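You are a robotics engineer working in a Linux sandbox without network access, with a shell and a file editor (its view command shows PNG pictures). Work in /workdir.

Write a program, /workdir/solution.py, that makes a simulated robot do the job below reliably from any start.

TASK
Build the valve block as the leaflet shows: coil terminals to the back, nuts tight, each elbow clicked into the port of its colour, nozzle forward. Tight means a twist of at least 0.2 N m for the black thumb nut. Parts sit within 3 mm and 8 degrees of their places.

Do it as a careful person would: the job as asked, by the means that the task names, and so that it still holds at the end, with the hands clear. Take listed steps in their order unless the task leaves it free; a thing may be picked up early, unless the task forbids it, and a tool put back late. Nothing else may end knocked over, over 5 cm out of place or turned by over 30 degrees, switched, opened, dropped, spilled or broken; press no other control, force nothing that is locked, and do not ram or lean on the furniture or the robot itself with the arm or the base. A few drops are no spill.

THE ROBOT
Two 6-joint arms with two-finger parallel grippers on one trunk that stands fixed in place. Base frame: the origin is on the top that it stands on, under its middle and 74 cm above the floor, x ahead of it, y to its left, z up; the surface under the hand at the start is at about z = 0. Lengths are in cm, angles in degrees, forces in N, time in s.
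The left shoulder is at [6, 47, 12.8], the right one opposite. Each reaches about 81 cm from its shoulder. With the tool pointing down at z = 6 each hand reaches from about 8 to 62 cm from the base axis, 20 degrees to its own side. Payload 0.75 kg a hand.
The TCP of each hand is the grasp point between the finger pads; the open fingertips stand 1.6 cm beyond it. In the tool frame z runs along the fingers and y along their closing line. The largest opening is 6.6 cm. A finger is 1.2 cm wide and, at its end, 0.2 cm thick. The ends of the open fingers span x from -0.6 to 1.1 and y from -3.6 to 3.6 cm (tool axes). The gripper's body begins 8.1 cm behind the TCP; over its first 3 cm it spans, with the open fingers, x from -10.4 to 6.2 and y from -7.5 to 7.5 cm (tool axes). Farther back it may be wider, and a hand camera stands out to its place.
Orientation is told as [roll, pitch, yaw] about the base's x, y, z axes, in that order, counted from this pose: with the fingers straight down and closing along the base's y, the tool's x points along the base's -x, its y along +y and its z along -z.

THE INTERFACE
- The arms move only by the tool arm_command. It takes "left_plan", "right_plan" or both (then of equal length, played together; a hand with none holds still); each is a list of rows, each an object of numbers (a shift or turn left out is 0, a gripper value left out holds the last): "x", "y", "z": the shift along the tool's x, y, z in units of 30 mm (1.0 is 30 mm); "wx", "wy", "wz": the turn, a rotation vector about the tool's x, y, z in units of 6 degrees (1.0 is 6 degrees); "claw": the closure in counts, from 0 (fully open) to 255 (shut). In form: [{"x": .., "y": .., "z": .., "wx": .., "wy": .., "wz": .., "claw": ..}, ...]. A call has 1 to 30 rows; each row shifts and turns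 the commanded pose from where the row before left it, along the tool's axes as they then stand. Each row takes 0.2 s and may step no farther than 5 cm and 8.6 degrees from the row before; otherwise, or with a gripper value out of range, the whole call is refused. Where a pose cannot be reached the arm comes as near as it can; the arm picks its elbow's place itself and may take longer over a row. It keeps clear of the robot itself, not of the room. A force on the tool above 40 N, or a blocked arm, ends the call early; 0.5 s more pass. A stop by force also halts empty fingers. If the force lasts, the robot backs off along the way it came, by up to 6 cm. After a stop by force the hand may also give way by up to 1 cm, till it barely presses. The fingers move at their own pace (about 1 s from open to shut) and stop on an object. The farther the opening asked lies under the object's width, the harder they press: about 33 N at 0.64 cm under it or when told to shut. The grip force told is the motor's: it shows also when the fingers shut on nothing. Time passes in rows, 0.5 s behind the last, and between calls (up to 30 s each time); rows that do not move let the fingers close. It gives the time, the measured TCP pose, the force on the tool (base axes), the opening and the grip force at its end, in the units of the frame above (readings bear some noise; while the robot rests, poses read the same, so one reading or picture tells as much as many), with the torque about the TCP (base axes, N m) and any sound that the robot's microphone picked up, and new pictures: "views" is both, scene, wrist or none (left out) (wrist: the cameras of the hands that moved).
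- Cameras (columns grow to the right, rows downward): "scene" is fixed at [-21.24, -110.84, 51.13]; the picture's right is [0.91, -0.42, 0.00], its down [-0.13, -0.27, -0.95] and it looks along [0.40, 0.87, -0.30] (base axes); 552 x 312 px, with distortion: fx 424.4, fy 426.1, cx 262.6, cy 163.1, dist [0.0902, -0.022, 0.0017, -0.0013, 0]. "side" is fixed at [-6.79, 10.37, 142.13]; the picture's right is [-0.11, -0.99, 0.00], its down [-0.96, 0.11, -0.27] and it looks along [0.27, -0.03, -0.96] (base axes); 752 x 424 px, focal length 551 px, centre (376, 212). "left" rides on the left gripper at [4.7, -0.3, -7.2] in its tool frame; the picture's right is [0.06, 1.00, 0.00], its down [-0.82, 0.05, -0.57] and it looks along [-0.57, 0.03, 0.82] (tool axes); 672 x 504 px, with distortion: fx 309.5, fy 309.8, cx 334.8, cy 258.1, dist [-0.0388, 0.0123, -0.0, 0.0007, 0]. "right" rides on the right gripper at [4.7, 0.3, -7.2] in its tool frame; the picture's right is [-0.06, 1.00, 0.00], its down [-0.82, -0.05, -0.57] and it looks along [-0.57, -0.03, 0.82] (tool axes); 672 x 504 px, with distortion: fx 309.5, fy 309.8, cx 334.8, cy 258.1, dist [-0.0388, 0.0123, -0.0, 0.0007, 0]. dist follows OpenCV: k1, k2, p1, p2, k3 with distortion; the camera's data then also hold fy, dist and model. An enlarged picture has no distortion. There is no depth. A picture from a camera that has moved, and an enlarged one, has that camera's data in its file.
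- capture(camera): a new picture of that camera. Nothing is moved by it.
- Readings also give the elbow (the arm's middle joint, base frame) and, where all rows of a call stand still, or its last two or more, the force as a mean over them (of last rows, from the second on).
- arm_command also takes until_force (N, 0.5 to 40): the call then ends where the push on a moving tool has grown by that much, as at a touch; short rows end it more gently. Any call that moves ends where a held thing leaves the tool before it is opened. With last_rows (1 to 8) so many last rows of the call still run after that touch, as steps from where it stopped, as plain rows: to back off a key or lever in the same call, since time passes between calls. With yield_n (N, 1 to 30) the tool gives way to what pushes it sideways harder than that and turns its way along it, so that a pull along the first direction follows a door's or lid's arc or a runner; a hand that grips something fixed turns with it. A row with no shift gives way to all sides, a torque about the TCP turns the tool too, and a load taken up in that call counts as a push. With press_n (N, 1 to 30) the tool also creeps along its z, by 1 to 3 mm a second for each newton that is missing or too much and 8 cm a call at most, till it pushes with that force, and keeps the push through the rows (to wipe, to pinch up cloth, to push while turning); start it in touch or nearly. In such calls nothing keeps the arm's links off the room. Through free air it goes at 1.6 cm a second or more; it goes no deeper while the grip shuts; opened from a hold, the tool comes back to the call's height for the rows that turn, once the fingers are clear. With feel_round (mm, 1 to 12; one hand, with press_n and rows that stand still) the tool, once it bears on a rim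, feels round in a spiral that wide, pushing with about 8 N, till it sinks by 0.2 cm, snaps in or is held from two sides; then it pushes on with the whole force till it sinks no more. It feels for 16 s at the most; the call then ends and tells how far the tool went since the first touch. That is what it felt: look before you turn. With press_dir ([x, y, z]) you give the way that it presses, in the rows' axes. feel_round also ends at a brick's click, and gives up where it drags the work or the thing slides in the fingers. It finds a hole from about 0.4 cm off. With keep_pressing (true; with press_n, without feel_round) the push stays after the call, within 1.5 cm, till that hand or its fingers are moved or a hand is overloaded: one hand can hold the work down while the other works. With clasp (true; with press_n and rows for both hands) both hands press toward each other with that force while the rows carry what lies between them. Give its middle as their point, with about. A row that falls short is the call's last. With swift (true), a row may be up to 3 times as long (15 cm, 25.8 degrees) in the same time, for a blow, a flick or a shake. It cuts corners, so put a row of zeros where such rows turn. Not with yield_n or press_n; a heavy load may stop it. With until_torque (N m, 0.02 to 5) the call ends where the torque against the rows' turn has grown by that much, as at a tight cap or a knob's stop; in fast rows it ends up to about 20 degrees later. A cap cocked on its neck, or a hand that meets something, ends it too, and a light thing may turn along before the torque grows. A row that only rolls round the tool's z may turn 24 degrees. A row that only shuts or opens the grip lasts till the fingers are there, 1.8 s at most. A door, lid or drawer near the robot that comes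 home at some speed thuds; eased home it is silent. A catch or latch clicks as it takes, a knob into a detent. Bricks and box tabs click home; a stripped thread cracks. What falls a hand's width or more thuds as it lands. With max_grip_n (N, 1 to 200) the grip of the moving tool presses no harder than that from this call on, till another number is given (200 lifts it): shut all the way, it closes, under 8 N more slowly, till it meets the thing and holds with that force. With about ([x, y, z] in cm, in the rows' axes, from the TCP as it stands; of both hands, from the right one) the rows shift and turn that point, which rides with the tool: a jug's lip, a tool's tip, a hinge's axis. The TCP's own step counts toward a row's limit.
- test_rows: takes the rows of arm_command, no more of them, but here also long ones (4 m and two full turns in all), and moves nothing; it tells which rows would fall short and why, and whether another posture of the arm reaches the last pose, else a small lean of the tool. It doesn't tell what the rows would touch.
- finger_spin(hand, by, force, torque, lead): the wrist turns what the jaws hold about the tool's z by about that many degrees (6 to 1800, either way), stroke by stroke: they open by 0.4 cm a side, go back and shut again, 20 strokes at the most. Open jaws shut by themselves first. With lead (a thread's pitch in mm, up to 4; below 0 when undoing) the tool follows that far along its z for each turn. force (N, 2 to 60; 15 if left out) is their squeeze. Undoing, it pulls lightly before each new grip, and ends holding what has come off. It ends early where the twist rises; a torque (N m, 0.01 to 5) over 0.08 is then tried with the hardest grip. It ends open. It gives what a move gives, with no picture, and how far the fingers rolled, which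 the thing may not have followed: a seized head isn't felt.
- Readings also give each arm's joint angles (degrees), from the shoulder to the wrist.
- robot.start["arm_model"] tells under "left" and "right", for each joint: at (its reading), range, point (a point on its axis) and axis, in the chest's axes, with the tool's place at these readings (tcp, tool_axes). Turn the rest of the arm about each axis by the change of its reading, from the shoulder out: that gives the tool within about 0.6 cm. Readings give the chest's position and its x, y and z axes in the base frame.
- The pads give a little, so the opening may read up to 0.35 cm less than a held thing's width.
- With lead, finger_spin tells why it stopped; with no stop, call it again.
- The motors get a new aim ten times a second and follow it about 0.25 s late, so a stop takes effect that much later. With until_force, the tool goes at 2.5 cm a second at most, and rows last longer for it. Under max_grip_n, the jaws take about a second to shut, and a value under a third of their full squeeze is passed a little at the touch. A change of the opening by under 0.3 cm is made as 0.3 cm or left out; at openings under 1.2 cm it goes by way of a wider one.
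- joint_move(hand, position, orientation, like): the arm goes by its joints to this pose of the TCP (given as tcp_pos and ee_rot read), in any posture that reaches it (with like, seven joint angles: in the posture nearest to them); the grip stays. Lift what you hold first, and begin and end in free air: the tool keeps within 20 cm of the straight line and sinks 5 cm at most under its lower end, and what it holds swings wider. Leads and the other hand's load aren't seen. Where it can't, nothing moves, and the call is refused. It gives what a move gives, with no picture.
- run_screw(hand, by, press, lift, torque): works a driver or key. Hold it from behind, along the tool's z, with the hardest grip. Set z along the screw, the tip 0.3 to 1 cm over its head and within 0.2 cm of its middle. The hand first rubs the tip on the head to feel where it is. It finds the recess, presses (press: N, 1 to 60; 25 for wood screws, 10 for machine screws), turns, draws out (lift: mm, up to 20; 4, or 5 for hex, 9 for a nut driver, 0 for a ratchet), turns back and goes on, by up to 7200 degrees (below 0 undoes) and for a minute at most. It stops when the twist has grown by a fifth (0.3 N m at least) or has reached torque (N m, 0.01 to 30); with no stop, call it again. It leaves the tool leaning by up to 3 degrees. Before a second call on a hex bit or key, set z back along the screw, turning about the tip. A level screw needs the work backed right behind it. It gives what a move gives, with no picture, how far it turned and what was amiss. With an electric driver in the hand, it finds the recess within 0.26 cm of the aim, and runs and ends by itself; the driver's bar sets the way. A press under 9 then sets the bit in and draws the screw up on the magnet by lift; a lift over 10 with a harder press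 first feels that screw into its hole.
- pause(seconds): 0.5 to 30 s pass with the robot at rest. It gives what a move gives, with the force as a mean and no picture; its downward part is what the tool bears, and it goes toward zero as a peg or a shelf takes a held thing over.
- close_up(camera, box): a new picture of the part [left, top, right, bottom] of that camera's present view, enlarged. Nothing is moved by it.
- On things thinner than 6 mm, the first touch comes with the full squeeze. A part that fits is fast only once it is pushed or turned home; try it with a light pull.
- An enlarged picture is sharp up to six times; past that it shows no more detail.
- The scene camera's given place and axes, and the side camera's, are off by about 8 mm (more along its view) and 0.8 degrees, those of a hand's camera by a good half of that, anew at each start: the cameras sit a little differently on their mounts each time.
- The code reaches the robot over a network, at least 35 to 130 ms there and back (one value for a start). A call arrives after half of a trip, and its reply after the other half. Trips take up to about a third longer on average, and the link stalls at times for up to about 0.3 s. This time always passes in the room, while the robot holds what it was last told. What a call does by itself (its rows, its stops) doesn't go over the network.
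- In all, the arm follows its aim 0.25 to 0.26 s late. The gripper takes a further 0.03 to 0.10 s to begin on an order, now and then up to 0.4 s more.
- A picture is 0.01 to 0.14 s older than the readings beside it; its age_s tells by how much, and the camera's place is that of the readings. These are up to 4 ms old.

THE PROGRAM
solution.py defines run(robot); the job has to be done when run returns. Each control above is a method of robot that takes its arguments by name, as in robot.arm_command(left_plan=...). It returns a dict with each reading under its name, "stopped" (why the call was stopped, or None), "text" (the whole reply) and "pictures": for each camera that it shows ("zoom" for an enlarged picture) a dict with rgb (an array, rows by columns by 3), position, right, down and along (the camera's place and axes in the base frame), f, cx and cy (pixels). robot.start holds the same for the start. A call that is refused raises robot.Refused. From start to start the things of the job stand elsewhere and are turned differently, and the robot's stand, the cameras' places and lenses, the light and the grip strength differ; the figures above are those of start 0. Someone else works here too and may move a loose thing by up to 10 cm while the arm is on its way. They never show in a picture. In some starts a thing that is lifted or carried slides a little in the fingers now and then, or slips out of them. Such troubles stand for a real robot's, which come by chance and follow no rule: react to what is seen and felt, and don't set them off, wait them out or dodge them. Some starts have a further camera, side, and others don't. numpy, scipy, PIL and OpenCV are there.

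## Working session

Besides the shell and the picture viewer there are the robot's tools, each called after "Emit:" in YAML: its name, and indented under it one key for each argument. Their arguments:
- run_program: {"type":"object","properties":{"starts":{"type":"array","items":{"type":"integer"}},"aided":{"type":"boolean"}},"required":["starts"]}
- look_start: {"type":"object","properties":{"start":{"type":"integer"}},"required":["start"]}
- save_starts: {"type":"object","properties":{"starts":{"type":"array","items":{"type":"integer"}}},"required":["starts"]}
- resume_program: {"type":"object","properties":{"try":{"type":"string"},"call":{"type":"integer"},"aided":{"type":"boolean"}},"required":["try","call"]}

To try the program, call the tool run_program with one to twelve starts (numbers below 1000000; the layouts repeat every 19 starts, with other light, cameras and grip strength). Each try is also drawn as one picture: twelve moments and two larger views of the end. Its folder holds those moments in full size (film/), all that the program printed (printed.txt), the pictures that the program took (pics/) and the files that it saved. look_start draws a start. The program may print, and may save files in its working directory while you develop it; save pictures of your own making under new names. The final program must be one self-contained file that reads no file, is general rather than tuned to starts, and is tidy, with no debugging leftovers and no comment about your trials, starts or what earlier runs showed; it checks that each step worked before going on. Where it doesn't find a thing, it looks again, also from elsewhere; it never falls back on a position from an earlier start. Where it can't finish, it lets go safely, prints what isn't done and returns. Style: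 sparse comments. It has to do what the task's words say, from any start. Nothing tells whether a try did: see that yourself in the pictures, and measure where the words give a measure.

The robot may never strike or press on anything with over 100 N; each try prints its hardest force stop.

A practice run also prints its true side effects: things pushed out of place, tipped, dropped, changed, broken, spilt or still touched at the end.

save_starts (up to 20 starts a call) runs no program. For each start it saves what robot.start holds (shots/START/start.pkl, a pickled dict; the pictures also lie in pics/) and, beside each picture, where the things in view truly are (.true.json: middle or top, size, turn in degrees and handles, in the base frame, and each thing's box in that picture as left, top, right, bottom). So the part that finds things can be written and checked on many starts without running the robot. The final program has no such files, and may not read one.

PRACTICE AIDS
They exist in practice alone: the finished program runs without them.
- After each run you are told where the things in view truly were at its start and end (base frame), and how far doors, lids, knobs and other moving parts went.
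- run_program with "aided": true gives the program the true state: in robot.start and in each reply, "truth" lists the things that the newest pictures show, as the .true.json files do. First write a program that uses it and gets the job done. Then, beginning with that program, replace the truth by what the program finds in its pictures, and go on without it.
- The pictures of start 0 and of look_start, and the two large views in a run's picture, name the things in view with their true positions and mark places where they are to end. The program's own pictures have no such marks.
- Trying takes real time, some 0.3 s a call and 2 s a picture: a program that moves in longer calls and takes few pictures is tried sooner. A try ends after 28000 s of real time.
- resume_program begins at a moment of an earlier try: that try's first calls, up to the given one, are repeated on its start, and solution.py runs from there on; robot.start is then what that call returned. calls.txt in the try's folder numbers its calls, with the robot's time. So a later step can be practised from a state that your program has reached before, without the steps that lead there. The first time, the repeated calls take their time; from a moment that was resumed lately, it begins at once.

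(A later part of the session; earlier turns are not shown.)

Emit:
run_program:
  starts: [4,5,11,16,12,8]
  aided: true

```text
start 4: the program ran to its end; ended at 3912 s after 2215 calls; force stops 0; side effects: none; picture: runs/050_start4/film.png
truly, at the start (base frame, cm): valve plunger middle [34.8, 9.8, 1.4], turned 83.0 degrees; valve coil middle [26.6, 23.6, 1.4], turned 97.0 degrees; valve plunger middle [11.6, 32.5, 1.4], turned -173.0 degrees; valve coil middle [19.6, 34.2, 1.4], turned -79.0 degrees; valve plunger middle [27.2, 31.8, 1.4], turned 16.0 degrees; valve coil middle [7.9, 22.6, 1.4], turned -115.0 degrees; valve plunger middle [17.7, 17.5, 1.4], turned -168.0 degrees; valve coil middle [24.6, 41.2, 1.4], turned 16.0 degrees; clamp bar middle [10.3, 4.2, 0.5], turned -99.0 degrees; red hose elbow middle [25.0, -18.5, 0.8], turned -144.0 degrees; yellow hose elbow middle [38.8, -18.5, 0.8], turned 179.0 degrees; green hose elbow middle [44.4, -33.2, 0.8], turned -85.0 degrees; blue hose elbow middle [12.0, -21.6, 0.8], turned -47.0 degrees; black thumb nut middle [4.9, -15.0, 0.8], turned -147.0 degrees; black thumb nut middle [20.5, -12.3, 0.8], turned -59.0 degrees; air manifold middle [26.4, 5.0, 4.6], turned -90.0 degrees
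truly, at the end (base frame, cm): valve plunger middle [26.9, 3.0, 4.4], turned 147.0 degrees; valve coil middle [34.1, -0.3, 1.8], turned -154.0 degrees; valve plunger middle [25.1, 5.7, 3.5], turned 130.0 degrees; valve coil middle [27.2, 11.0, 4.4], turned -89.0 degrees; valve plunger middle [32.8, 1.3, 0.5], turned 83.0 degrees; valve coil middle [33.9, 7.5, 1.4], turned 62.0 degrees; valve plunger middle [26.9, 11.0, 4.4], turned -102.0 degrees; valve coil middle [43.6, -22.1, 1.4], turned 150.0 degrees; clamp bar middle [26.9, 5.0, 6.2], turned -90.0 degrees; red hose elbow middle [12.6, 8.6, 0.8], turned -153.0 degrees; yellow hose elbow middle [18.4, 13.0, 0.8], turned 91.0 degrees; green hose elbow middle [15.5, 4.3, 1.6], turned -105.0 degrees; blue hose elbow middle [15.4, -1.8, 0.8], turned 113.0 degrees; black thumb nut middle [18.7, -5.4, 0.8], turned -148.0 degrees; black thumb nut middle [23.5, 12.1, 3.8], turned -128.0 degrees; hex bolt middle [46.5, -46.7, 0.9], turned -89.0 degrees
The valve block is built.
2215 calls; 59 events: 245 STUCK; 273 STUCK; 294 STUCK; 297 coil does not go in; 307 coil is not where it was put; 1769 STUCK

start 5: the program ran to its end; ended at 1078 s after 824 calls; force stops 0; side effects: none; picture: runs/050_start5/film.png
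truly, at the start (base frame, cm): valve plunger middle [39.7, 38.0, 1.4], turned 118.0 degrees; valve coil middle [17.7, 13.8, 1.4], turned 175.0 degrees; valve plunger middle [33.0, 18.8, 1.4], turned 83.0 degrees; valve coil middle [22.9, 20.9, 1.4], turned -107.0 degrees; valve plunger middle [44.3, 31.7, 1.4], turned 67.0 degrees; valve coil middle [13.0, 22.7, 1.4], turned -112.0 degrees; valve plunger middle [26.6, 26.7, 1.4], turned -78.0 degrees; valve coil middle [19.7, 35.6, 1.4], turned -82.0 degrees; clamp bar middle [35.2, 5.3, 0.5], turned -86.0 degrees; red hose elbow middle [38.7, -36.3, 0.8], turned 170.0 degrees; yellow hose elbow middle [42.9, -22.6, 0.8], turned 72.0 degrees; green hose elbow middle [32.5, -12.1, 1.0], turned 90.0 degrees; blue hose elbow middle [28.5, -25.8, 0.8], turned -34.0 degrees; black thumb nut middle [9.6, -1.7, 0.8], turned 81.0 degrees; black thumb nut middle [13.2, -19.8, 0.8], turned 85.0 degrees; air manifold middle [26.4, 5.0, 4.6], turned -90.0 degrees
truly, at the end (base frame, cm): valve plunger middle [31.7, 8.7, 0.5], turned -134.0 degrees; valve coil middle [23.0, -0.9, 4.7], turned -91.0 degrees; valve coil middle [27.2, 11.0, 4.4], turned -90.0 degrees; valve plunger middle [33.5, -6.1, 0.5], turned -79.0 degrees; valve coil middle [18.4, 8.9, 1.4], turned -85.0 degrees; valve coil middle [27.1, 3.0, 4.4], turned -90.0 degrees; clamp bar middle [26.9, 5.0, 6.3], turned -90.0 degrees; red hose elbow middle [22.0, 7.8, 2.8], turned -90.0 degrees; yellow hose elbow middle [16.6, 3.5, 1.6], turned -38.0 degrees; green hose elbow middle [24.1, 1.0, 5.2], turned -144.0 degrees; blue hose elbow middle [14.4, -8.9, 0.8], turned -106.0 degrees; black thumb nut middle [24.0, -4.0, 3.8], turned 46.0 degrees; black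 thumb nut middle [26.4, 13.2, 7.8], turned -11.0 degrees; hex bolt middle [46.5, -46.7, 0.9], turned -89.0 degrees; air fitting middle [43.2, 57.2, 1.2], turned -94.0 degrees; parts bin middle [50.0, -50.0, 4.3], turned -88.0 degrees
The valve block is built.
824 calls; 0 events:

start 11: the program ran to its end; ended at 1080 s after 754 calls; force stops 0; side effects: none; picture: runs/050_start11/film.png
truly, at the start (base frame, cm): valve plunger middle [46.6, 35.0, 1.4], turned 166.0 degrees; valve coil middle [32.8, 16.5, 1.4], turned -161.0 degrees; valve plunger middle [23.9, 20.2, 1.4], turned -64.0 degrees; valve coil middle [32.2, 22.2, 1.4], turned -75.0 degrees; valve plunger middle [11.1, 15.8, 1.4], turned -144.0 degrees; valve coil middle [18.7, 17.0, 1.4], turned -76.0 degrees; valve plunger middle [17.4, 11.7, 1.4], turned 18.0 degrees; valve coil middle [22.9, 28.6, 1.4], turned -31.0 degrees; clamp bar middle [18.1, -6.4, 0.5], turned -86.0 degrees; red hose elbow middle [27.1, -29.5, 0.8], turned 86.0 degrees; yellow hose elbow middle [35.9, -47.6, 0.8], turned 169.0 degrees; green hose elbow middle [48.3, -38.1, 0.8], turned 111.0 degrees; blue hose elbow middle [31.5, -17.6, 0.8], turned 78.0 degrees; black thumb nut middle [47.3, -27.0, 0.8], turned -124.0 degrees; black thumb nut middle [20.2, -42.9, 0.8], turned -84.0 degrees; leaflet middle [48.3, 11.1, 13.3], turned -94.0 degrees
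truly, at the end (base frame, cm): valve plunger middle [31.9, -2.0, 4.4], turned 145.0 degrees; valve coil middle [36.2, -6.5, 1.9], turned -93.0 degrees; valve plunger middle [20.5, -6.6, 0.5], turned -10.0 degrees; valve coil middle [32.2, -2.0, 4.4], turned -89.0 degrees; valve plunger middle [31.9, 2.1, 4.4], turned 146.0 degrees; valve coil middle [32.2, 6.1, 4.4], turned -91.0 degrees; valve plunger middle [29.3, 9.0, 3.5], turned -7.0 degrees; valve coil middle [32.2, 2.0, 4.4], turned -90.0 degrees; clamp bar middle [31.9, 0.0, 6.3], turned -90.0 degrees; red hose elbow middle [28.1, 1.7, 3.8], turned -174.0 degrees; yellow hose elbow middle [28.1, -2.6, 3.8], turned -175.0 degrees; green hose elbow middle [17.4, -5.2, 0.8], turned -70.0 degrees; blue hose elbow middle [23.1, -10.3, 0.8], turned 104.0 degrees; black thumb nut middle [32.5, 6.8, 7.5], turned -57.0 degrees; black thumb nut middle [31.0, -14.7, 0.9], turned -147.0 degrees; air fitting middle [48.2, 52.2, 1.2], turned -94.0 degrees
The valve block is built.
754 calls; 0 events:

start 16: the program ran to its end; ended at 1912 s after 1434 calls; force stops 0; side effects: none; picture: runs/050_start16/film.png
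truly, at the start (base frame, cm): valve plunger middle [37.0, 40.2, 1.4], turned -171.0 degrees; valve coil middle [46.0, 17.4, 1.4], turned -151.0 degrees; valve plunger middle [44.6, 1.7, 1.4], turned 127.0 degrees; valve coil middle [47.4, 33.7, 1.4], turned -107.0 degrees; valve plunger middle [39.9, 36.0, 1.4], turned -128.0 degrees; valve coil middle [26.6, 31.0, 1.4], turned 82.0 degrees; valve plunger middle [28.1, 23.6, 1.4], turned -89.0 degrees; valve coil middle [28.0, 41.3, 1.4], turned 174.0 degrees; clamp bar middle [24.4, 4.2, 0.5], turned -113.0 degrees; red hose elbow middle [54.5, -32.9, 0.8], turned -141.0 degrees; yellow hose elbow middle [35.1, -12.3, 0.8], turned 112.0 degrees; green hose elbow middle [41.7, -29.1, 2.2], turned -90.0 degrees; blue hose elbow middle [41.7, -20.3, 2.2], turned -90.0 degrees; black thumb nut middle [28.7, -17.3, 0.8], turned 112.0 degrees; black thumb nut middle [21.6, -29.4, 0.8], turned 15.0 degrees; air manifold middle [36.4, 5.0, 4.6], turned -90.0 degrees
truly, at the end (base frame, cm): valve coil middle [37.2, 7.0, 4.4], turned -89.0 degrees; valve coil middle [37.2, -1.0, 4.4], turned -90.0 degrees; valve plunger middle [27.6, 6.9, 0.5], turned 157.0 degrees; valve coil middle [33.0, 12.8, 4.7], turned -85.0 degrees; valve coil middle [42.0, 3.2, 1.5], turned -122.0 degrees; clamp bar middle [37.0, 5.0, 6.3], turned -90.0 degrees; red hose elbow middle [29.7, 9.2, 1.0], turned 12.0 degrees; yellow hose elbow middle [26.4, 2.3, 1.6], turned -40.0 degrees; green hose elbow middle [30.6, 6.1, 1.6], turned 178.0 degrees; blue hose elbow middle [27.8, -0.9, 0.8], turned 85.0 degrees; black thumb nut middle [24.1, -27.3, 1.4], turned -143.0 degrees; black thumb nut middle [36.9, 14.6, 8.0], turned 80.0 degrees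; hex bolt middle [56.5, -46.7, 0.9], turned -89.0 degrees; air manifold middle [36.4, 5.0, 4.6], turned -90.0 degrees; air fitting middle [53.2, 57.2, 1.2], turned -94.0 degrees
The valve block is built.
1434 calls; 10 events: 313 STUCK; 408 STUCK; 622 no bar is in sight; 702 no bar is in sight; 782 no bar is in sight; 1102 gave up on bar: no bar is in sight

start 12: the program ran to its end; ended at 4940 s after 3104 calls; force stops 0; side effects: none; picture: runs/050_start12/film.png
truly, at the start (base frame, cm): valve plunger middle [29.1, 14.9, 1.4], turned -174.0 degrees; valve coil middle [35.5, 22.7, 1.4], turned -91.0 degrees; valve plunger middle [42.1, 38.4, 1.4], turned -35.0 degrees; valve coil middle [36.4, 28.0, 1.4], turned -83.0 degrees; valve plunger middle [26.1, -1.2, 1.4], turned -63.0 degrees; valve coil middle [19.9, 18.1, 1.4], turned -13.0 degrees; valve coil middle [29.4, 31.1, 1.4], turned -64.0 degrees; clamp bar middle [49.7, 5.1, 0.5], turned 88.0 degrees; red hose elbow middle [60.9, -20.1, 0.8], turned 148.0 degrees; yellow hose elbow middle [53.2, -18.0, 0.8], turned -28.0 degrees; green hose elbow middle [54.7, -31.6, 0.8], turned -46.0 degrees; blue hose elbow middle [60.9, -30.6, 0.8], turned 100.0 degrees; black thumb nut middle [28.6, -15.9, 0.8], turned 71.0 degrees; black thumb nut middle [35.1, -20.3, 0.8], turned -163.0 degrees; air manifold middle [41.4, 0.0, 4.6], turned -90.0 degrees; leaflet middle [64.1, 10.7, 13.3], turned -91.0 degrees
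truly, at the end (base frame, cm): valve plunger middle [48.2, -0.9, 4.4], turned 178.0 degrees; valve coil middle [50.7, 2.2, 4.1], turned -125.0 degrees; valve plunger middle [32.4, 2.7, 0.5], turned -9.0 degrees; valve coil middle [25.9, -6.2, 1.4], turned 180.0 degrees; valve plunger middle [33.8, -1.4, 0.5], turned -124.0 degrees; valve coil middle [51.8, -7.9, 1.4], turned -123.0 degrees; valve plunger middle [50.4, 2.4, 4.0], turned -47.0 degrees; valve coil middle [41.9, -5.6, 5.2], turned -52.0 degrees; clamp bar middle [30.4, 4.1, 1.1], turned 80.0 degrees; red hose elbow middle [38.8, 8.5, 1.6], turned -128.0 degrees; yellow hose elbow middle [47.3, -25.1, 2.7], turned 72.0 degrees; green hose elbow middle [36.6, -2.7, 1.1], turned -96.0 degrees; blue hose elbow middle [31.5, -7.9, 0.8], turned -3.0 degrees; black thumb nut middle [48.7, 12.2, 0.8], turned 128.0 degrees; black thumb nut middle [41.5, -15.5, 0.8], turned 173.0 degrees
The valve block is built.
3104 calls; 147 events: 250 STUCK; 274 STUCK; 298 STUCK; 301 coil does not go in; 375 STUCK; 2934 right arm did not get to its pose

start 8: the program ran to its end; ended at 3130 s after 1856 calls; force stops 0; side effects: none; picture: runs/050_start8/film.png
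truly, at the start (base frame, cm): valve plunger middle [12.4, 23.7, 1.4], turned -88.0 degrees; valve coil middle [27.0, 12.6, 1.4], turned 178.0 degrees; valve plunger middle [14.6, 13.4, 1.4], turned 50.0 degrees; valve coil middle [24.0, 20.6, 1.4], turned -109.0 degrees; valve plunger middle [17.9, 24.8, 1.4], turned 51.0 degrees; valve coil middle [8.3, 15.5, 1.4], turned 151.0 degrees; valve plunger middle [35.9, 0.4, 1.4], turned 41.0 degrees; valve coil middle [19.8, 30.2, 1.4], turned 6.0 degrees; clamp bar middle [11.9, -0.7, 0.5], turned -102.0 degrees; red hose elbow middle [28.3, -23.6, 0.8], turned 141.0 degrees; yellow hose elbow middle [39.7, -34.5, 0.8], turned -81.0 degrees; green hose elbow middle [19.0, -4.9, 0.8], turned -54.0 degrees; blue hose elbow middle [34.1, -18.0, 0.8], turned -160.0 degrees; black thumb nut middle [23.4, -36.3, 0.8], turned -58.0 degrees; black thumb nut middle [-2.0, -28.5, 0.8], turned -147.0 degrees; leaflet middle [50.5, -6.8, 13.3], turned -87.0 degrees
truly, at the end (base frame, cm): valve plunger middle [26.9, -7.0, 4.4], turned -11.0 degrees; valve coil middle [27.2, -3.0, 4.4], turned -92.0 degrees; valve plunger middle [18.3, -8.7, 0.5], turned -11.0 degrees; valve coil middle [27.2, 1.0, 4.4], turned -90.0 degrees; valve plunger middle [18.0, 2.5, 0.5], turned -13.0 degrees; valve coil middle [27.2, -11.0, 4.4], turned -90.0 degrees; valve plunger middle [27.0, 1.0, 4.4], turned 169.0 degrees; valve coil middle [26.8, 0.2, 7.2], turned -135.0 degrees; clamp bar middle [43.6, 30.2, 0.5], turned -31.0 degrees; red hose elbow middle [14.6, -1.2, 1.6], turned -15.0 degrees; yellow hose elbow middle [23.5, -3.8, 4.7], turned -90.0 degrees; green hose elbow middle [23.5, -8.0, 4.7], turned -90.0 degrees; blue hose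 elbow middle [18.3, -12.1, 0.8], turned 63.0 degrees; black thumb nut middle [26.5, 3.3, 6.4], turned -180.0 degrees; black thumb nut middle [6.2, -33.9, 0.8], turned -149.0 degrees; air fitting middle [43.2, 47.2, 1.2], turned -94.0 degrees
The valve block is built.
1856 calls; 35 events: 330 STUCK; 448 STUCK; 471 STUCK; 492 STUCK; 495 bar does not go in; 1485 gone
```

```bash
cd /workdir/dev; cat strip.py; python3 strip.py /workdir/solution.py; wc /workdir/solution.py; grep -nE 'note\(|show\(|resumed|checkpoint|pickle|open\(|truth|imwrite|#D|BUG' /workdir/solution.py; ls
```

```text
import re, sys
src = ''.join(open('/workdir/dev/' + f).read() for f in 'a_geo.py b_shape.py b2_things.py c_view.py c2_find.py d_arm.py d2_ground.py f_bench.py g_plan.py h_job.py'.split())
out = [l for l in src.split('\n') if not re.match(r'\s*(note|show|checkpoint)\(', l) and not l.endswith('#D')]
open(sys.argv[1], 'w').write('\n'.join(out))
 1724 10722 87365 /workdir/solution.py
a_geo.py
b2_things.py
b_shape.py
ba1.pkl
ba1.py
ba2.pkl
ba2.py
ba3.py
bak
c2_find.py
c_view.py
cal.pkl
cal1.py
d2_ground.py
d_arm.py
dbg.py
dims.py
dims2.py
e1.py
e2.py
e3.py
e4.py
e_data.py
e_probe.py
ed.py
f_bench.py
found.pkl
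found0.pkl
found1.pkl
found10.pkl
found11.pkl
found12.pkl
found13.pkl
found14.pkl
found15.pkl
found16.pkl
found17.pkl
found18.pkl
found2.pkl
found3.pkl
found4.pkl
found5.pkl
found6.pkl
found7.pkl
found8.pkl
found9.pkl
g_plan.py
h_job.py
kin.py
mk.sh
off.py
opt.json
sight.pkl
spy.py
strip.py
t1.py
t10.py
t11.py
t12.py
t13.py
t14.py
t15.py
t16.py
t17.py
t18.py
t19.py
t2.py
t20.py
t21.py
t22.py
t23.py
t24.py
t25.py
t26.py
t27.py
t28.py
t29.py
t3.py
t30.py
t31.py
t32.py
t33.py
t34.py
t35.py
t36.py
t37.py
t38.py
t4.py
t5.py
t6.py
t7.py
t8.py
t9.py
vis0.py
x1.py
x2.py
x3.py
x4.py
x5.py
x6.py
x7.py
x8.py
```

```bash
sed -n 1,520p /workdir/solution.py
```

```text
"""Builds the air valve block with the two wrist cameras. Lengths are in cm, angles in degrees."""
import itertools
import re

import cv2
import numpy as np
from scipy.optimize import least_squares, lsq_linear
from scipy.spatial import ConvexHull
from scipy.spatial.transform import Rotation

DOWN = np.diag([-1.0, 1.0, -1.0])


class Trouble(Exception):
    pass


# ---------------------------------------------------------------- geometry

def turn(axis, deg):
    a = np.radians(np.asarray(deg, float))
    i, j = (axis + 1) % 3, (axis + 2) % 3
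    R = np.zeros(a.shape + (3, 3))
    R[..., axis, axis] = 1
    R[..., i, i] = R[..., j, j] = np.cos(a)
    R[..., j, i], R[..., i, j] = np.sin(a), -np.sin(a)
    return R


def rx(deg):
    return turn(0, deg)


def ry(deg):
    return turn(1, deg)


def rz(deg):
    return turn(2, deg)


def rot(vec):
    return cv2.Rodrigues(np.radians(np.asarray(vec, float)))[0]


def rotvec(R):
    return np.degrees(Rotation.from_matrix(R).as_rotvec())


def frame(p=(0, 0, 0), R=np.eye(3)):
    p = np.asarray(p, float)
    T = np.zeros(np.broadcast_shapes(p.shape[:-1], R.shape[:-2]) + (4, 4))
    T[..., :3, :3], T[..., :3, 3], T[..., 3, 3] = R, p, 1
    return T


def inv(T):
    R = np.swapaxes(T[..., :3, :3], -1, -2)
    return frame(-np.einsum('...ij,...j->...i', R, T[..., :3, 3]), R)


def at(T, P):
    return np.asarray(P, float) @ T[:3, :3].T + T[:3, 3]


def twist(d):
    return frame(d[:3], rot(d[3:6]))


def offset(A, B):
    D = inv(A) @ B
    return np.r_[D[:3, 3], rotvec(D[:3, :3])]


def drift(A, B, point):
    """How far a point that rides with the pose shifts in x and y, and how far the pose turns about the upright."""
    return np.r_[(at(B, point) - at(A, point))[:2], rotvec(B[:3, :3] @ A[:3, :3].T)[2]]


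def raised(T, dz):
    return frame((0, 0, dz)) @ T


def heading(v):
    return np.degrees(np.arctan2(v[..., 1], v[..., 0]))


def wrap(deg):
    return (deg + 180) % 360 - 180


def norm(v):
    return np.linalg.norm(v, axis=-1)


def tool(p, yaw=0.0, pitch=0.0, roll=0.0):
    return frame(p, rz(yaw) @ ry(pitch) @ rx(roll) @ DOWN)


def between(A, B, t):
    return frame(A[:3, 3] + t * (B[:3, 3] - A[:3, 3]), A[:3, :3] @ rot(t * offset(A, B)[3:]))


class Chain:
    """Waist, shoulder, elbow and a three-axis wrist."""

    def __init__(self, model, chest):
        pts = np.array(model['point']) + chest
        self.shoulder = pts[1]
        upper = pts[3] - pts[1]
        self.links = norm(upper), norm(pts[5] - pts[3]), norm(model['tcp'] + np.array(chest) - pts[5])
        self.crook = np.degrees(np.arctan2(norm(upper[:2]), upper[2])) - model['at'][1]
        self.limits = np.array(model['range'])[[0, 1, 3, 4, 5, 6]]

    def points(self, q):
        base = rz(q[..., 0])
        fore = base @ ry(q[..., 1] + q[..., 2])
        elbow = self.shoulder + self.links[0] * (base @ ry(q[..., 1] + self.crook))[..., 2]
        return elbow, elbow + self.links[1] * fore[..., 2], fore @ rz(q[..., 3]) @ ry(q[..., 4]) @ rz(q[..., 5])

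    def fk(self, q):
        _, wrist, R = self.points(np.asarray(q, float))
        return frame(wrist + self.links[2] * R[..., 2], R)

    def ik(self, T):
        """Joint angles, and by how much the wrist lies inside the arm's reach."""
        a, b, c = self.links
        w = T[..., :3, 3] - c * T[..., :3, 2] - self.shoulder
        d = np.minimum(norm(w), a + b - 1e-6)
        bend = np.degrees(np.arccos(np.clip((d * d - a * a - b * b) / (2 * a * b), -1, 1)))
        upper = np.degrees(np.arctan2(norm(w[..., :2]), w[..., 2])
                           - np.arccos(np.clip((d * d + a * a - b * b) / (2 * a * d), -1, 1)))
        W = np.swapaxes(rz(heading(w)) @ ry(upper + bend), -1, -2) @ T[..., :3, :3]
        wrist = np.degrees([np.arctan2(W[..., 1, 2], W[..., 0, 2]), np.arccos(np.clip(W[..., 2, 2], -1, 1)),
                            np.arctan2(W[..., 2, 1], -W[..., 2, 0])])
        return np.stack([heading(w), upper - self.crook, bend + self.crook, *wrist], -1), a + b - norm(w)


# ---------------------------------------------------------------- shapes

# How the logarithm of the colour changes on crossing an edge inward.
INK = {name: np.array(v) / max(norm(np.array(v, float)), 1) for name, v in dict(
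    any=(0, 0, 0), dark=(-1, -1, -1), light=(1, 1, 1), grey=(2, -1, 0), orange=(1, 0, -1),
    red=(2, -1, -1), yellow=(1, 1, -2), green=(-1, 2, -1), blue=(-1, -1, 2)).items()}


class Solid:
    """A convex body."""

    def __init__(self, points, ink='any'):
        hull = ConvexHull(points)
        self.points, self.ink = hull.points[hull.vertices], ink
        self.planes = np.unique(hull.equations.round(4), axis=0)

    def hides(self, eye, P, grow, far=1):
        gap = -(self.planes[:, :3] @ eye + self.planes[:, 3] - grow)
        rate = (P - eye) @ self.planes[:, :3].T
        t = gap / np.where(np.abs(rate) < 1e-9, 1e-9, rate)
        return np.where(rate < 0, t, 0).max(1) < np.where(rate >= 0, t, far).min(1).clip(max=far)

    def outline(self, eye):
        rays = self.points - eye
        ahead, across, _ = np.linalg.svd(rays.mean(0)[None])[2]
        flat = np.c_[rays @ across, rays @ np.cross(across, ahead)] / (rays @ ahead)[:, None]
        flat[:, 0] *= np.sign(ahead @ rays[0])
        return self.points[cv2.convexHull((flat * 500).astype(np.float32), returnPoints=False)[:, 0]]


def loop(centre, radius, n=32):
    return centre + np.reshape(radius, (-1, 1)) * rz(np.arange(n) * 360 / n)[..., 0]


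def oblong(x, y, z, cut=0.0):
    corners = [(x[1], y[1] - cut), (x[1] - cut, y[1]), (x[0] + cut, y[1]), (x[0], y[1] - cut),
               (x[0], y[0] + cut), (x[0] + cut, y[0]), (x[1] - cut, y[0]), (x[1], y[0] + cut)]
    return np.c_[corners, np.full(8, z)][::1 if cut else 2]


def lathe(profile, ink='any', T=np.eye(4)):
    return Solid(at(T, np.vstack([loop((0, 0, z), r, 24) for r, z in profile])), ink)


def box(x, y, z, ink='any', cut=0.0, bevel=0.0):
    inner = np.add(x, (bevel, -bevel)), np.add(y, (bevel, -bevel))
    return Solid(np.vstack([oblong(*inner, h, max(cut - bevel, 0)) for h in z]
                           + [oblong(x, y, h, cut) for h in (z[0] + bevel, z[1] - bevel)]), ink)


def along(polygon, step):
    """Points and directions along a closed polygon."""
    side = np.roll(polygon, -1, 0) - polygon
    length = norm(side)
    ends = np.cumsum(length)
    s = np.arange(step / 2, ends[-1], step)
    i = np.searchsorted(ends, s)
    direction = side[i] / length[i, None]
    return polygon[i] + (s - ends[i] + length[i])[:, None] * direction, direction


class Shape:
    """Convex solids, and marks: polygons that run anticlockwise round the normal of their face."""

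    def __init__(self, solids, marks=(), step=0.12):
        self.solids, self.marks, self.step = solids, marks, step

    def edges(self, eye):
        """Points of the outlines and marks that are seen from the eye, their directions and inks."""
        lines = [(solid.outline(eye), solid.ink, solid) for solid in self.solids]
        lines += [(P, ink, None) for P, ink in self.marks if np.cross(P[1] - P[0], P[2] - P[1]) @ (eye - P[0]) > 0]
        out = []
        for polygon, ink, own in lines:
            P, D = along(polygon, self.step)
            seen = np.ones(len(P), bool)
            for solid in self.solids:
                if solid is not own:
                    seen &= ~solid.hides(eye, P, -0.02, 9 if own and solid.ink == ink else 1)
            out.append(np.c_[P, D, np.tile(INK[ink], (len(P), 1))][seen])
        return np.hsplit(np.vstack(out), 3)


# ---------------------------------------------------------------- the things on the bench

TOP, PORT_X, TUBE_X, ROW, STUDS = 3.0, -2.45, 0.856, (6, 2, -2, -6), (9.6, -9.6)
NUT_START, NUT_OPEN = 7.4, 4.4
NUT_GRIP = 7.95  # pads at this height hold the knob all the way down the thread
COLOURS = 'red', 'yellow', 'green', 'blue'
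TIP, WIDE = 1.6, 6.62  # the fingertips' place along the tool, and their widest opening
PAD, BACK = np.array([0.3, 0, TIP - 0.5]), frame((0, 0, -3))


def block_shape(ports):
    solids = [lathe([(0.736, 0), (0.736, 2.64), (0.68, 2.7)], 'yellow', frame((TUBE_X, y, TOP))) for y in ROW]
    for y in STUDS:
        solids += [lathe(profile, 'any', frame((TUBE_X, y, 0)))
                   for profile in ([(0.7, TOP), (0.7, 5.8)], [(0.3, 5.8), (0.3, 8.3), (0.22, 8.4)])]
    marks = [(loop((PORT_X, y, TOP), r), ink) for y, colour in zip(ROW, ports)
             for r, ink in ((1.041, colour), (0.565, 'any'))]
    return Shape(solids, marks, 0.2)


BLOCK_BULK = [box((-5.1, 4), (-13.8, 13.8), (0, 1)), box((-4.8, 3.8), (-12.3, 12.3), (0, 1.9)),
              box((-3.9, 3.2), (-11.7, 11.7), (0, TOP)), box((3, 5.4), (-0.7, 0.7), (0, 2.3))]
RACK_BULK = [box((-1.55, 1.55), (-8.25, 8.25), (0, 1.8)), box((-1.5, 1.5), (-9.9, 9.9), (0, 0.9))]
TENT = [box((z / 2.8 - 0.9, 18.9 - z / 2.8), (-21.2, 21.2), (0, z + 1.5)) for z in np.arange(0, 26, 1.5)]
MAST = [lathe([(r, 0), (r, z)], T=frame((x, 0, 0)))
        for x, r, z in ((0, 4.9, 7.5), (0, 3.3, 12), (-0.7, 2.2, 18), (-3.2, 2.2, 27), (-7.5, 3.5, 60))]
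FEET = [lathe([(r, 0), (r, z)]) for r, z in ((11.5, 2), (8, 10), (5.5, 25))] + [box((-21, -5), (-7, 7), (0, 7))]
POSTS = [box((27, 60), y, (0, 70)) for y in ((54, 90), (-90, -54))]
HOLES = np.array([(0, y, 1.9) for y in (6.6, 2.2, -2.2, -6.6)])


class Grasp:
    """The hand's pose on a part. Some can only drag it; some are not square to its sides and only serve to shift it."""

    def __init__(self, kind, hand, width, cost, lifts=True, square=True):
        self.kind, self.hand, self.width, self.cost, self.lifts, self.square = kind, hand, width, cost, lifts, square

    @property
    def hold(self):
        return inv(self.hand)


class Look:
    """How a part shows in colour when it lies in one of some rests; the last patch is the one to search for."""

    def __init__(self, patches, rests=((rz(0), 0),), turns=range(0, 360, 15), below=0.0):
        self.patches, self.turns = patches, turns
        self.points = np.vstack([P for P, _ in patches])
        middle = (self.points.min(0) + self.points.max(0)) / 2
        self.radius, self.spread = norm(self.points - middle).max(), np.ptp(patches[-1][0], axis=0).max() / 4
        poses = [frame(R=R) @ frame(-middle) for R, _ in rests]
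        self.rests = [(raised(T, -at(T, self.points)[:, 2].min()), odd) for T, (_, odd) in zip(poses, rests)]
        self.height = at(self.rests[0][0], self.points)[:, 2].max() - below


class Kind:
    """A part's shape, its usual and its fallen look, and where it can be pinched."""

    def __init__(self, name, count, shape, looks, pinches=(), folds=1, white=None):
        self.name, self.count, self.shape, self.looks, self.white = name, count, shape, looks, white
        self.points, self.radius = looks[0].points, looks[0].radius
        self.middle = (self.points.min(0) + self.points.max(0)) / 2
        self.twins = frame(R=rz(np.arange(folds) * 360 / folds))
        self.grasps = [Grasp(self, frame(centre, R @ ry(tilt) @ rz(flip)) @ frame(-pad), *rest)
                       for centre, R, pad, *rest in pinches
                       for tilt in (175, 185, *range(0, 360, 10)) for flip in (0, 180)]

    def whiteness(self, view, pose):
        return 0 if self.white is None else view.read(view.rgb, at(pose, self.white)).min(1).mean() / 255


def plunger_kind():
    body = lathe([(0.5, 0.45), (0.5, 2.68), (0.435, 2.75)])
    tip, top = lathe([(0.34, 0), (0.5, 0.2), (0.5, 0.45)], 'dark'), loop((0, 0, 2.75), 0.435)
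    shape = Shape([body, tip], [(top, 'any'), (loop((0, 0, 2.68), 0.5), 'grey')], 0.05)
    upright = Look([(np.vstack([tip.points, body.points]), ''), (top, 'grey light')], turns=[0])
    lying = Look([(tip.points, 'dark'), (body.points, ''), (body.points * (0.6, 0.6, 1), 'grey light')],
                 [(ry(90), 0.1)], below=0.1)
    return Kind('plunger', 4, shape, [upright, lying],
                [((0, 0, 2.15), rz(0), PAD, 1, 0), ((0, 0, 2.15), rz(0), PAD + (0, 0, 0.3), 1, 2)], folds=24)


def coil_kind():
    flanges = [box((-1.4, 1.4), (-1.4, 1.4), z, 'dark', 0.14, 0.05) for z in ((0, 0.2), (2.6, 2.8))]
    body = box((-1.28, 1.28), (-1.28, 1.28), (0.2, 2.6), 'orange', 0.22)
    terminal = box((1.3, 1.9), (-0.8, 0.8), (1.7, 2.7), 'light')
    face = (loop((0, 0, 1.4), 0.795), 'dark'), (oblong((-1.35, 1.35), (-1.35, 1.35), 1.4, 0.1), 'light')
    marks = [(P * (1, s, s) + (0, 0, 1.4), ink) for s in (1, -1) for P, ink in face]
    label = oblong((0.94, 1.84), (-0.75, 0.75), 1.29) @ ry(-90).T
    patches = [(body.points, 'orange red wood dark grey'), (terminal.points, 'light wood yellow')]
    patches += [(flange.points, 'dark grey orange red') for flange in flanges]
    sides = [(flange.points, 'dark grey') for flange in flanges]
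    sides += [patches[1], (label, 'light grey wood'), (body.points, 'orange red')]
    lying = Look(sides, [(R, 0.03) for R in (rx(90), rx(-90), ry(-90), ry(73.6))], below=0.3)
    return Kind('coil', 4, Shape(flanges + [body, terminal], marks + [(label, 'light')]), [Look(patches), lying],
                [((0, 0, 2.3), rz(0), PAD, 2.8, 0), ((0.25, 0, 2.2), rz(90), PAD, 3.3, 4)],
                white=oblong((1.55, 1.75), (-0.5, 0.5), 2.7, 0.05))


def bar_kind():
    body = box((-1.1, 1.1), (-10.8, 10.8), (0, 0.9), 'any', 0.25, 0.04)
    top = oblong((-1.06, 1.06), (-10.76, 10.76), 0.9, 0.25)
    marks = [(loop((0, y, 0.9), 0.355 if y in STUDS else 0.5), 'dark') for y in STUDS + ROW]
    look = Look([(body.points, ''), (top, 'light grey dark')], turns=range(0, 180, 3))
    return Kind('bar', 1, Shape([body], marks + [(top, 'grey')], 0.15), [look],
                [((0, y, 0.65), rz(90), PAD, 2.2, abs(y) / 3, abs(y) < 4) for y in (0, 3, -3, 6, -6, 9, -9)], folds=2)


def nut_kind():
    rim = loop((0, 0, 1.5), 1.385 - 0.13 * np.abs(np.sin(np.arange(96) * np.pi / 12)) ** 1.4, 96)
    knob, hub = Solid(np.vstack([rim, rim - (0, 0, 1.03)]), 'dark'), loop((0, 0, 0), 0.7)
    look = Look([(np.vstack([knob.points, hub]), ''), (rim, 'dark grey')], turns=(0, 15, 30))
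    return Kind('nut', 2, Shape([knob], [(rim, 'grey'), (loop((0, 0, 1.5), 0.355), 'dark')], 0.08), [look],
                [((0, 0, 1.1), rz(22.5), PAD * (0, 0, 1), 2.6, 0)], folds=8)


def elbow_kind(colour):
    nozzle = frame((0, 0, 1.1), ry(-90))
    solids = [box((-0.8, 0.8), (-0.8, 0.8), (0, 1.9), colour, 0.25, 0.25),
              lathe([(0.29, -1.4), (0.4, -1.25), (0.4, 0.1)], colour)]
    solids += [lathe(profile, colour, nozzle) for profile in (
        [(0.32, 0.7), (0.32, 1.4)], [(0.41, 1.3), (0.32, 1.8)], [(0.41, 1.8), (0.275, 2.4)])]
    look = Look([(solid.points, colour) for solid in solids[::-1]],
                [(rx(90), 0), (rx(-90), 0), (ry(90), 0.08), (rx(180), 0.12)], below=0.3)
    return Kind(colour + ' elbow', 1, Shape(solids, step=0.08), [look], [
        ((0, 0, 1), rz(0), PAD, 1.6, 0), ((-0.8, 0, 1.1), rz(90), PAD, 3.2, 0.5), ((0, 0, 0.25), rx(90), PAD, 3.3, 1)])


def rack_shape(pitch, bore, top):
    holes = [(loop((0, k * pitch, top), bore), 'dark') for k in (-1.5, -0.5, 0.5, 1.5)]
    return Shape([], holes + [(oblong((-1.52, 1.52), (-1.5 * pitch - 1.68, 1.5 * pitch + 1.68), top), 'any')])


PLUNGER, COIL, BAR, NUT = plunger_kind(), coil_kind(), bar_kind(), nut_kind()
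ELBOW_RACK, PLUNGER_RACK = rack_shape(4.4, 0.43, 1.8), rack_shape(4.2, 0.56, 1.4)
RACK = Kind('rack', 2, ELBOW_RACK,
            [Look([(RACK_BULK[0].points, ''), (ELBOW_RACK.marks[-1][0], 'wood')], turns=range(0, 180, 5))])
ELBOWS = {colour: elbow_kind(colour) for colour in COLOURS}


def fingers(opening):
    return [Solid(np.vstack([oblong((-0.2, 0.82), (0, 0.16), TIP), oblong((-1.83, 1.74), (0.445, 2.2), -3.05)])
                  * (1, s, 1) + (0, s * opening / 2, 0), 'dark') for s in (1, -1)]


def finger_roots(opening):
    return [Solid(np.vstack([oblong((-1.9, 1.8), (0.4, 2.3), -3), oblong((-2.6, 2.6), (0.5, 5.5), -4.2),
                             oblong((-2.6, 3.4), (0.5, 5.5), -7)]) * (1, s, 1) + (0, s * opening / 2, 0))
            for s in (1, -1)]


def hand_points(opening):
    """Points on the fingers, and on the rest of the hand."""
    half = opening / 2
    tips = [(x, s * (half + y), TIP - d) for s in (1, -1) for d in (0, 0.5, 1, 1.7, 2.6, 3.6, 4.6)
            for x in np.linspace(-0.22 - 0.35 * d, 0.8 + 0.2 * d, 3) for y in (0.1 * d, 0.16 + 0.42 * d)]
    body = [(x, s * (half + y), -5) for s in (1, -1) for x in (-2.4, 0.4, 3.3) for y in (0.5, 2.2, 4)]
    body += [(x, y, -8.1) for x in (-2.2, 2.2) for y in np.linspace(-7.5, 7.5, 9)]
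    body += [(x, y, z) for y in (-2.4, -0.8, 0.8, 2.4) for x, z in (
        (4, -7.3), (5.5, -7.3), (6.3, -8.4), (-5, -10), (-8, -9.8), (-10.6, -9.4), (-11.4, -12.3))]
    return np.array(tips), np.vstack([body] + [loop((0, 0, z), 4.5, 10) for z in (-13, -18, -23)])


# ---------------------------------------------------------------- pictures

# Colours as logarithms of red and of blue over green, once the mat's has been brought to its own.
PALETTE = [('mat', -0.57, -0.25), ('mat', -0.76, -0.29), ('mat', -0.38, -0.16), ('dark', 0, 0), ('dark', -0.08, 0.05),
           ('wood', 0.14, -0.3), ('red', 0.55, -0.05), ('red', 1, -0.1), ('orange', 0.6, -0.75), ('orange', 0.95, -0.7),
           ('yellow', 0.2, -1.35), ('yellow', 0.1, -0.9), ('green', -0.85, -0.48), ('green', -0.58, -0.48),
           ('blue', -0.5, 0.45)]
LABELS = 'unseen', 'mat', 'dark', 'grey', 'light', 'wood', 'orange', *COLOURS


def colour_table():
    grid = np.stack(np.meshgrid(*[np.arange(-2, 2, 0.025)] * 2, indexing='ij'), -1)
    nearest = np.argmin([norm(grid - entry[1:]) for entry in PALETTE], 0)
    return np.array([LABELS.index(entry[0]) for entry in PALETTE], np.uint8)[nearest]


COLOUR_TABLE = colour_table()
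EXACT = cv2.INTER_NEAREST | cv2.WARP_INVERSE_MAP


def among(labels, names):
    return np.isin(np.arange(len(LABELS)), [LABELS.index(name) for name in names.split()])[labels]


class View:
    """An undistorted picture, with the camera's pose and the solids that stand in its way."""

    def __init__(self, picture):
        rgb, self.f, self.centre = picture['rgb'], picture['f'], np.array([picture['cx'], picture['cy']])
        if 'dist' in picture:
            lens = [np.array([[self.f, 0, picture['cx']], [0, fy, picture['cy']], [0, 0, 1]])
                    for fy in (picture['fy'], self.f)]
            rgb = cv2.undistort(rgb, lens[0], np.array(picture['dist']), None, lens[1])
        self.rgb = cv2.GaussianBlur(rgb.astype(np.float32), (0, 0), 0.7)
        self.size, self.pose, self.screens = np.array(rgb.shape[1::-1]), camera_pose(picture), []
        logs = np.log(self.rgb + 6)
        self.chroma = logs[..., ::2] - logs[..., 1:2]

    @property
    def eye(self):
        return self.pose[:3, 3]

    def pixels(self, P):
        P = at(inv(self.pose), P)
        return P[..., :2] / np.maximum(P[..., 2:], 1e-3) * self.f + self.centre

    def on_plane(self, uv, z):
        uv = (np.asarray(uv, float) - self.centre) / self.f
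        ray = np.concatenate([uv, np.ones_like(uv[..., :1])], -1) @ self.pose[:3, :3].T
        return self.eye + ray * ((z - self.eye[2]) / np.minimum(ray[..., 2:], -1e-3))

    def read(self, image, P):
        u, v = np.moveaxis(np.clip(self.pixels(P) + 0.5, 0, self.size - 1).astype(int), -1, 0)
        return image[v, u]

    def shows(self, P, border=3):
        uv = self.pixels(P)
        seen = ((uv > border) & (uv < self.size - 1 - border)).all(-1)
        for T, solid in self.screens:
            seen[seen] = ~solid.hides(at(inv(T), self.eye), at(inv(T), P[seen]), 0.03)
        return seen

    def ignore(self, P):
        """Leaves out what lies in line with these points."""
        self.screens.append((np.eye(4), Solid(np.vstack([self.eye + k * (P - self.eye) for k in (0.1, 0.2)]))))

    def label(self, screens=()):
        """Names the colour of each pixel; hidden ones and those seen at a glancing angle stay unseen."""
        chroma, green = self.chroma[::4, ::4], self.rgb[::4, ::4, 1]
        mat = (chroma[..., 0] < -0.3) & (np.abs(chroma[..., 1] + 0.24) < 0.2) & (green > 40)
        cast, light = (np.median(chroma[mat], 0) - PALETTE[0][1:], np.median(green[mat])) if mat.any() else (0, 130)
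        i = np.clip((self.chroma - cast + 2) * 40 + 0.5, 0, 159).astype(int)
        self.labels = COLOUR_TABLE[i[..., 0], i[..., 1]]
        self.labels += among(self.labels, 'dark') * np.uint8(np.digitize(self.rgb[..., 1] / light, (0.68, 0.9)))
        u, v = np.meshgrid(*[(np.arange(n, dtype=np.float32) - c) / self.f for n, c in zip(self.size, self.centre)])
        up = self.pose[2]
        self.labels[(u * up[0] + v * up[1] + up[2] > -0.4 * np.sqrt(u * u + v * v + 1)) | ~self.rgb.any(2)] = 0
        self.labels[self.silhouette(self.screens + list(screens))] = 0

    def silhouette(self, solids):
        mask = np.zeros(self.labels.shape, np.uint8)
        for T, solid in solids:
            P = at(inv(self.pose) @ T, solid.points)
            front, back = P[P[:, 2] > 0.5], P[P[:, 2] <= 0.5, None]
            if len(front):
                cuts = front + (back - front) * (front[:, 2:] - 0.5) / (front - back)[..., 2:]
                P = np.vstack([front, cuts.reshape(-1, 3)])
                cv2.fillConvexPoly(mask, cv2.convexHull(np.int32(P[:, :2] / P[:, 2:] * self.f + self.centre)), 1)
        return cv2.dilate(mask, np.ones((5, 5))) > 0

    def homography(self, corner, cell):
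        """From a level grid, with x down the rows and y along them, to the picture."""
        lens = np.array([[self.f, 0, self.centre[0]], [0, self.f, self.centre[1]], [0, 0, 1]])
        grid = np.array([[0, cell, corner[0]], [cell, 0, corner[1]], [0, 0, corner[2]], [0, 0, 1]])
        return lens @ inv(self.pose)[:3] @ grid

    def flat(self, corner, cell, size):
        return cv2.warpPerspective(self.labels, self.homography(corner, cell), size[::-1], flags=EXACT)

    def find_edges(self, P, D, ink, reach):
        """For points on an edge: the best step in colour across it, within so many pixels."""
        uv = self.pixels(P)
        t = self.pixels(P + 0.01 * D) - uv
        t /= norm(t)[:, None] + 1e-12
        n = t[:, ::-1] * (-1, 1)
        s = np.arange(-int(reach) - 2, int(reach) + 2.1, 0.5)
        line = (uv[:, None] + s[:, None] * n[:, None]).astype(np.float32)
        colour = sum(cv2.remap(self.rgb, line + np.float32(k * t[:, None]), None, cv2.INTER_LINEAR,
                               borderMode=cv2.BORDER_REPLICATE) for k in (-1, 0, 1)) / 3
        step, s = norm(colour[:, 3:-1] - colour[:, 1:-3]), s[3:-3]
        change = np.log((colour[:, :-6] + 15) / (colour[:, 6:] + 15))
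        match = np.where(ink.any(1)[:, None], np.einsum('nsc,nc->ns', change, ink), norm(change))
        match *= (step[:, 1:-1] >= step[:, :-2]) & (step[:, 1:-1] >= step[:, 2:])
        i, k = np.argmax(match.clip(max=0.6) * np.exp(-(s / reach) ** 2), 1), np.arange(len(P))
        a, b, c = step[k, i], step[k, i + 1], step[k, i + 2]
        shift = s[i] + 0.25 * np.clip((a - c) / (a - 2 * b + c - 1e-9), -1, 1)
        return uv + shift[:, None] * n, n, np.clip((match[k, i] - 0.03) / 0.12, 0, 1)


def camera_pose(picture):
    axes = np.c_[picture['right'], picture['down'], picture['along']]
    return frame(picture['position'], Rotation.from_matrix(axes).as_matrix())


class Fit:
    """A shape's pose drawn onto the edges in pictures. It may move about the pivot by about `spread`.

    A small thing's size in the picture says little about its distance, so a seventh number takes that up."""

    def __init__(self, views, shape, pose, spread, reach, pivot=None):
        pivot = frame(pose[:3, 3]) if pivot is None else pivot
        self.pose, self.score, self.count, self.info, self.moved = pose, 0.0, 0, np.zeros((7, 7)), np.zeros(7)
        points = at(pose, shape.edges(at(inv(pose), views[0].eye))[0])
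        if len(points) < 6:
            return
        self.ray = points.mean(0) - views[0].eye
        spread = np.r_[spread, 0.025 / norm(np.cross(points - points.mean(0), self.ray / norm(self.ray))).mean()]
```

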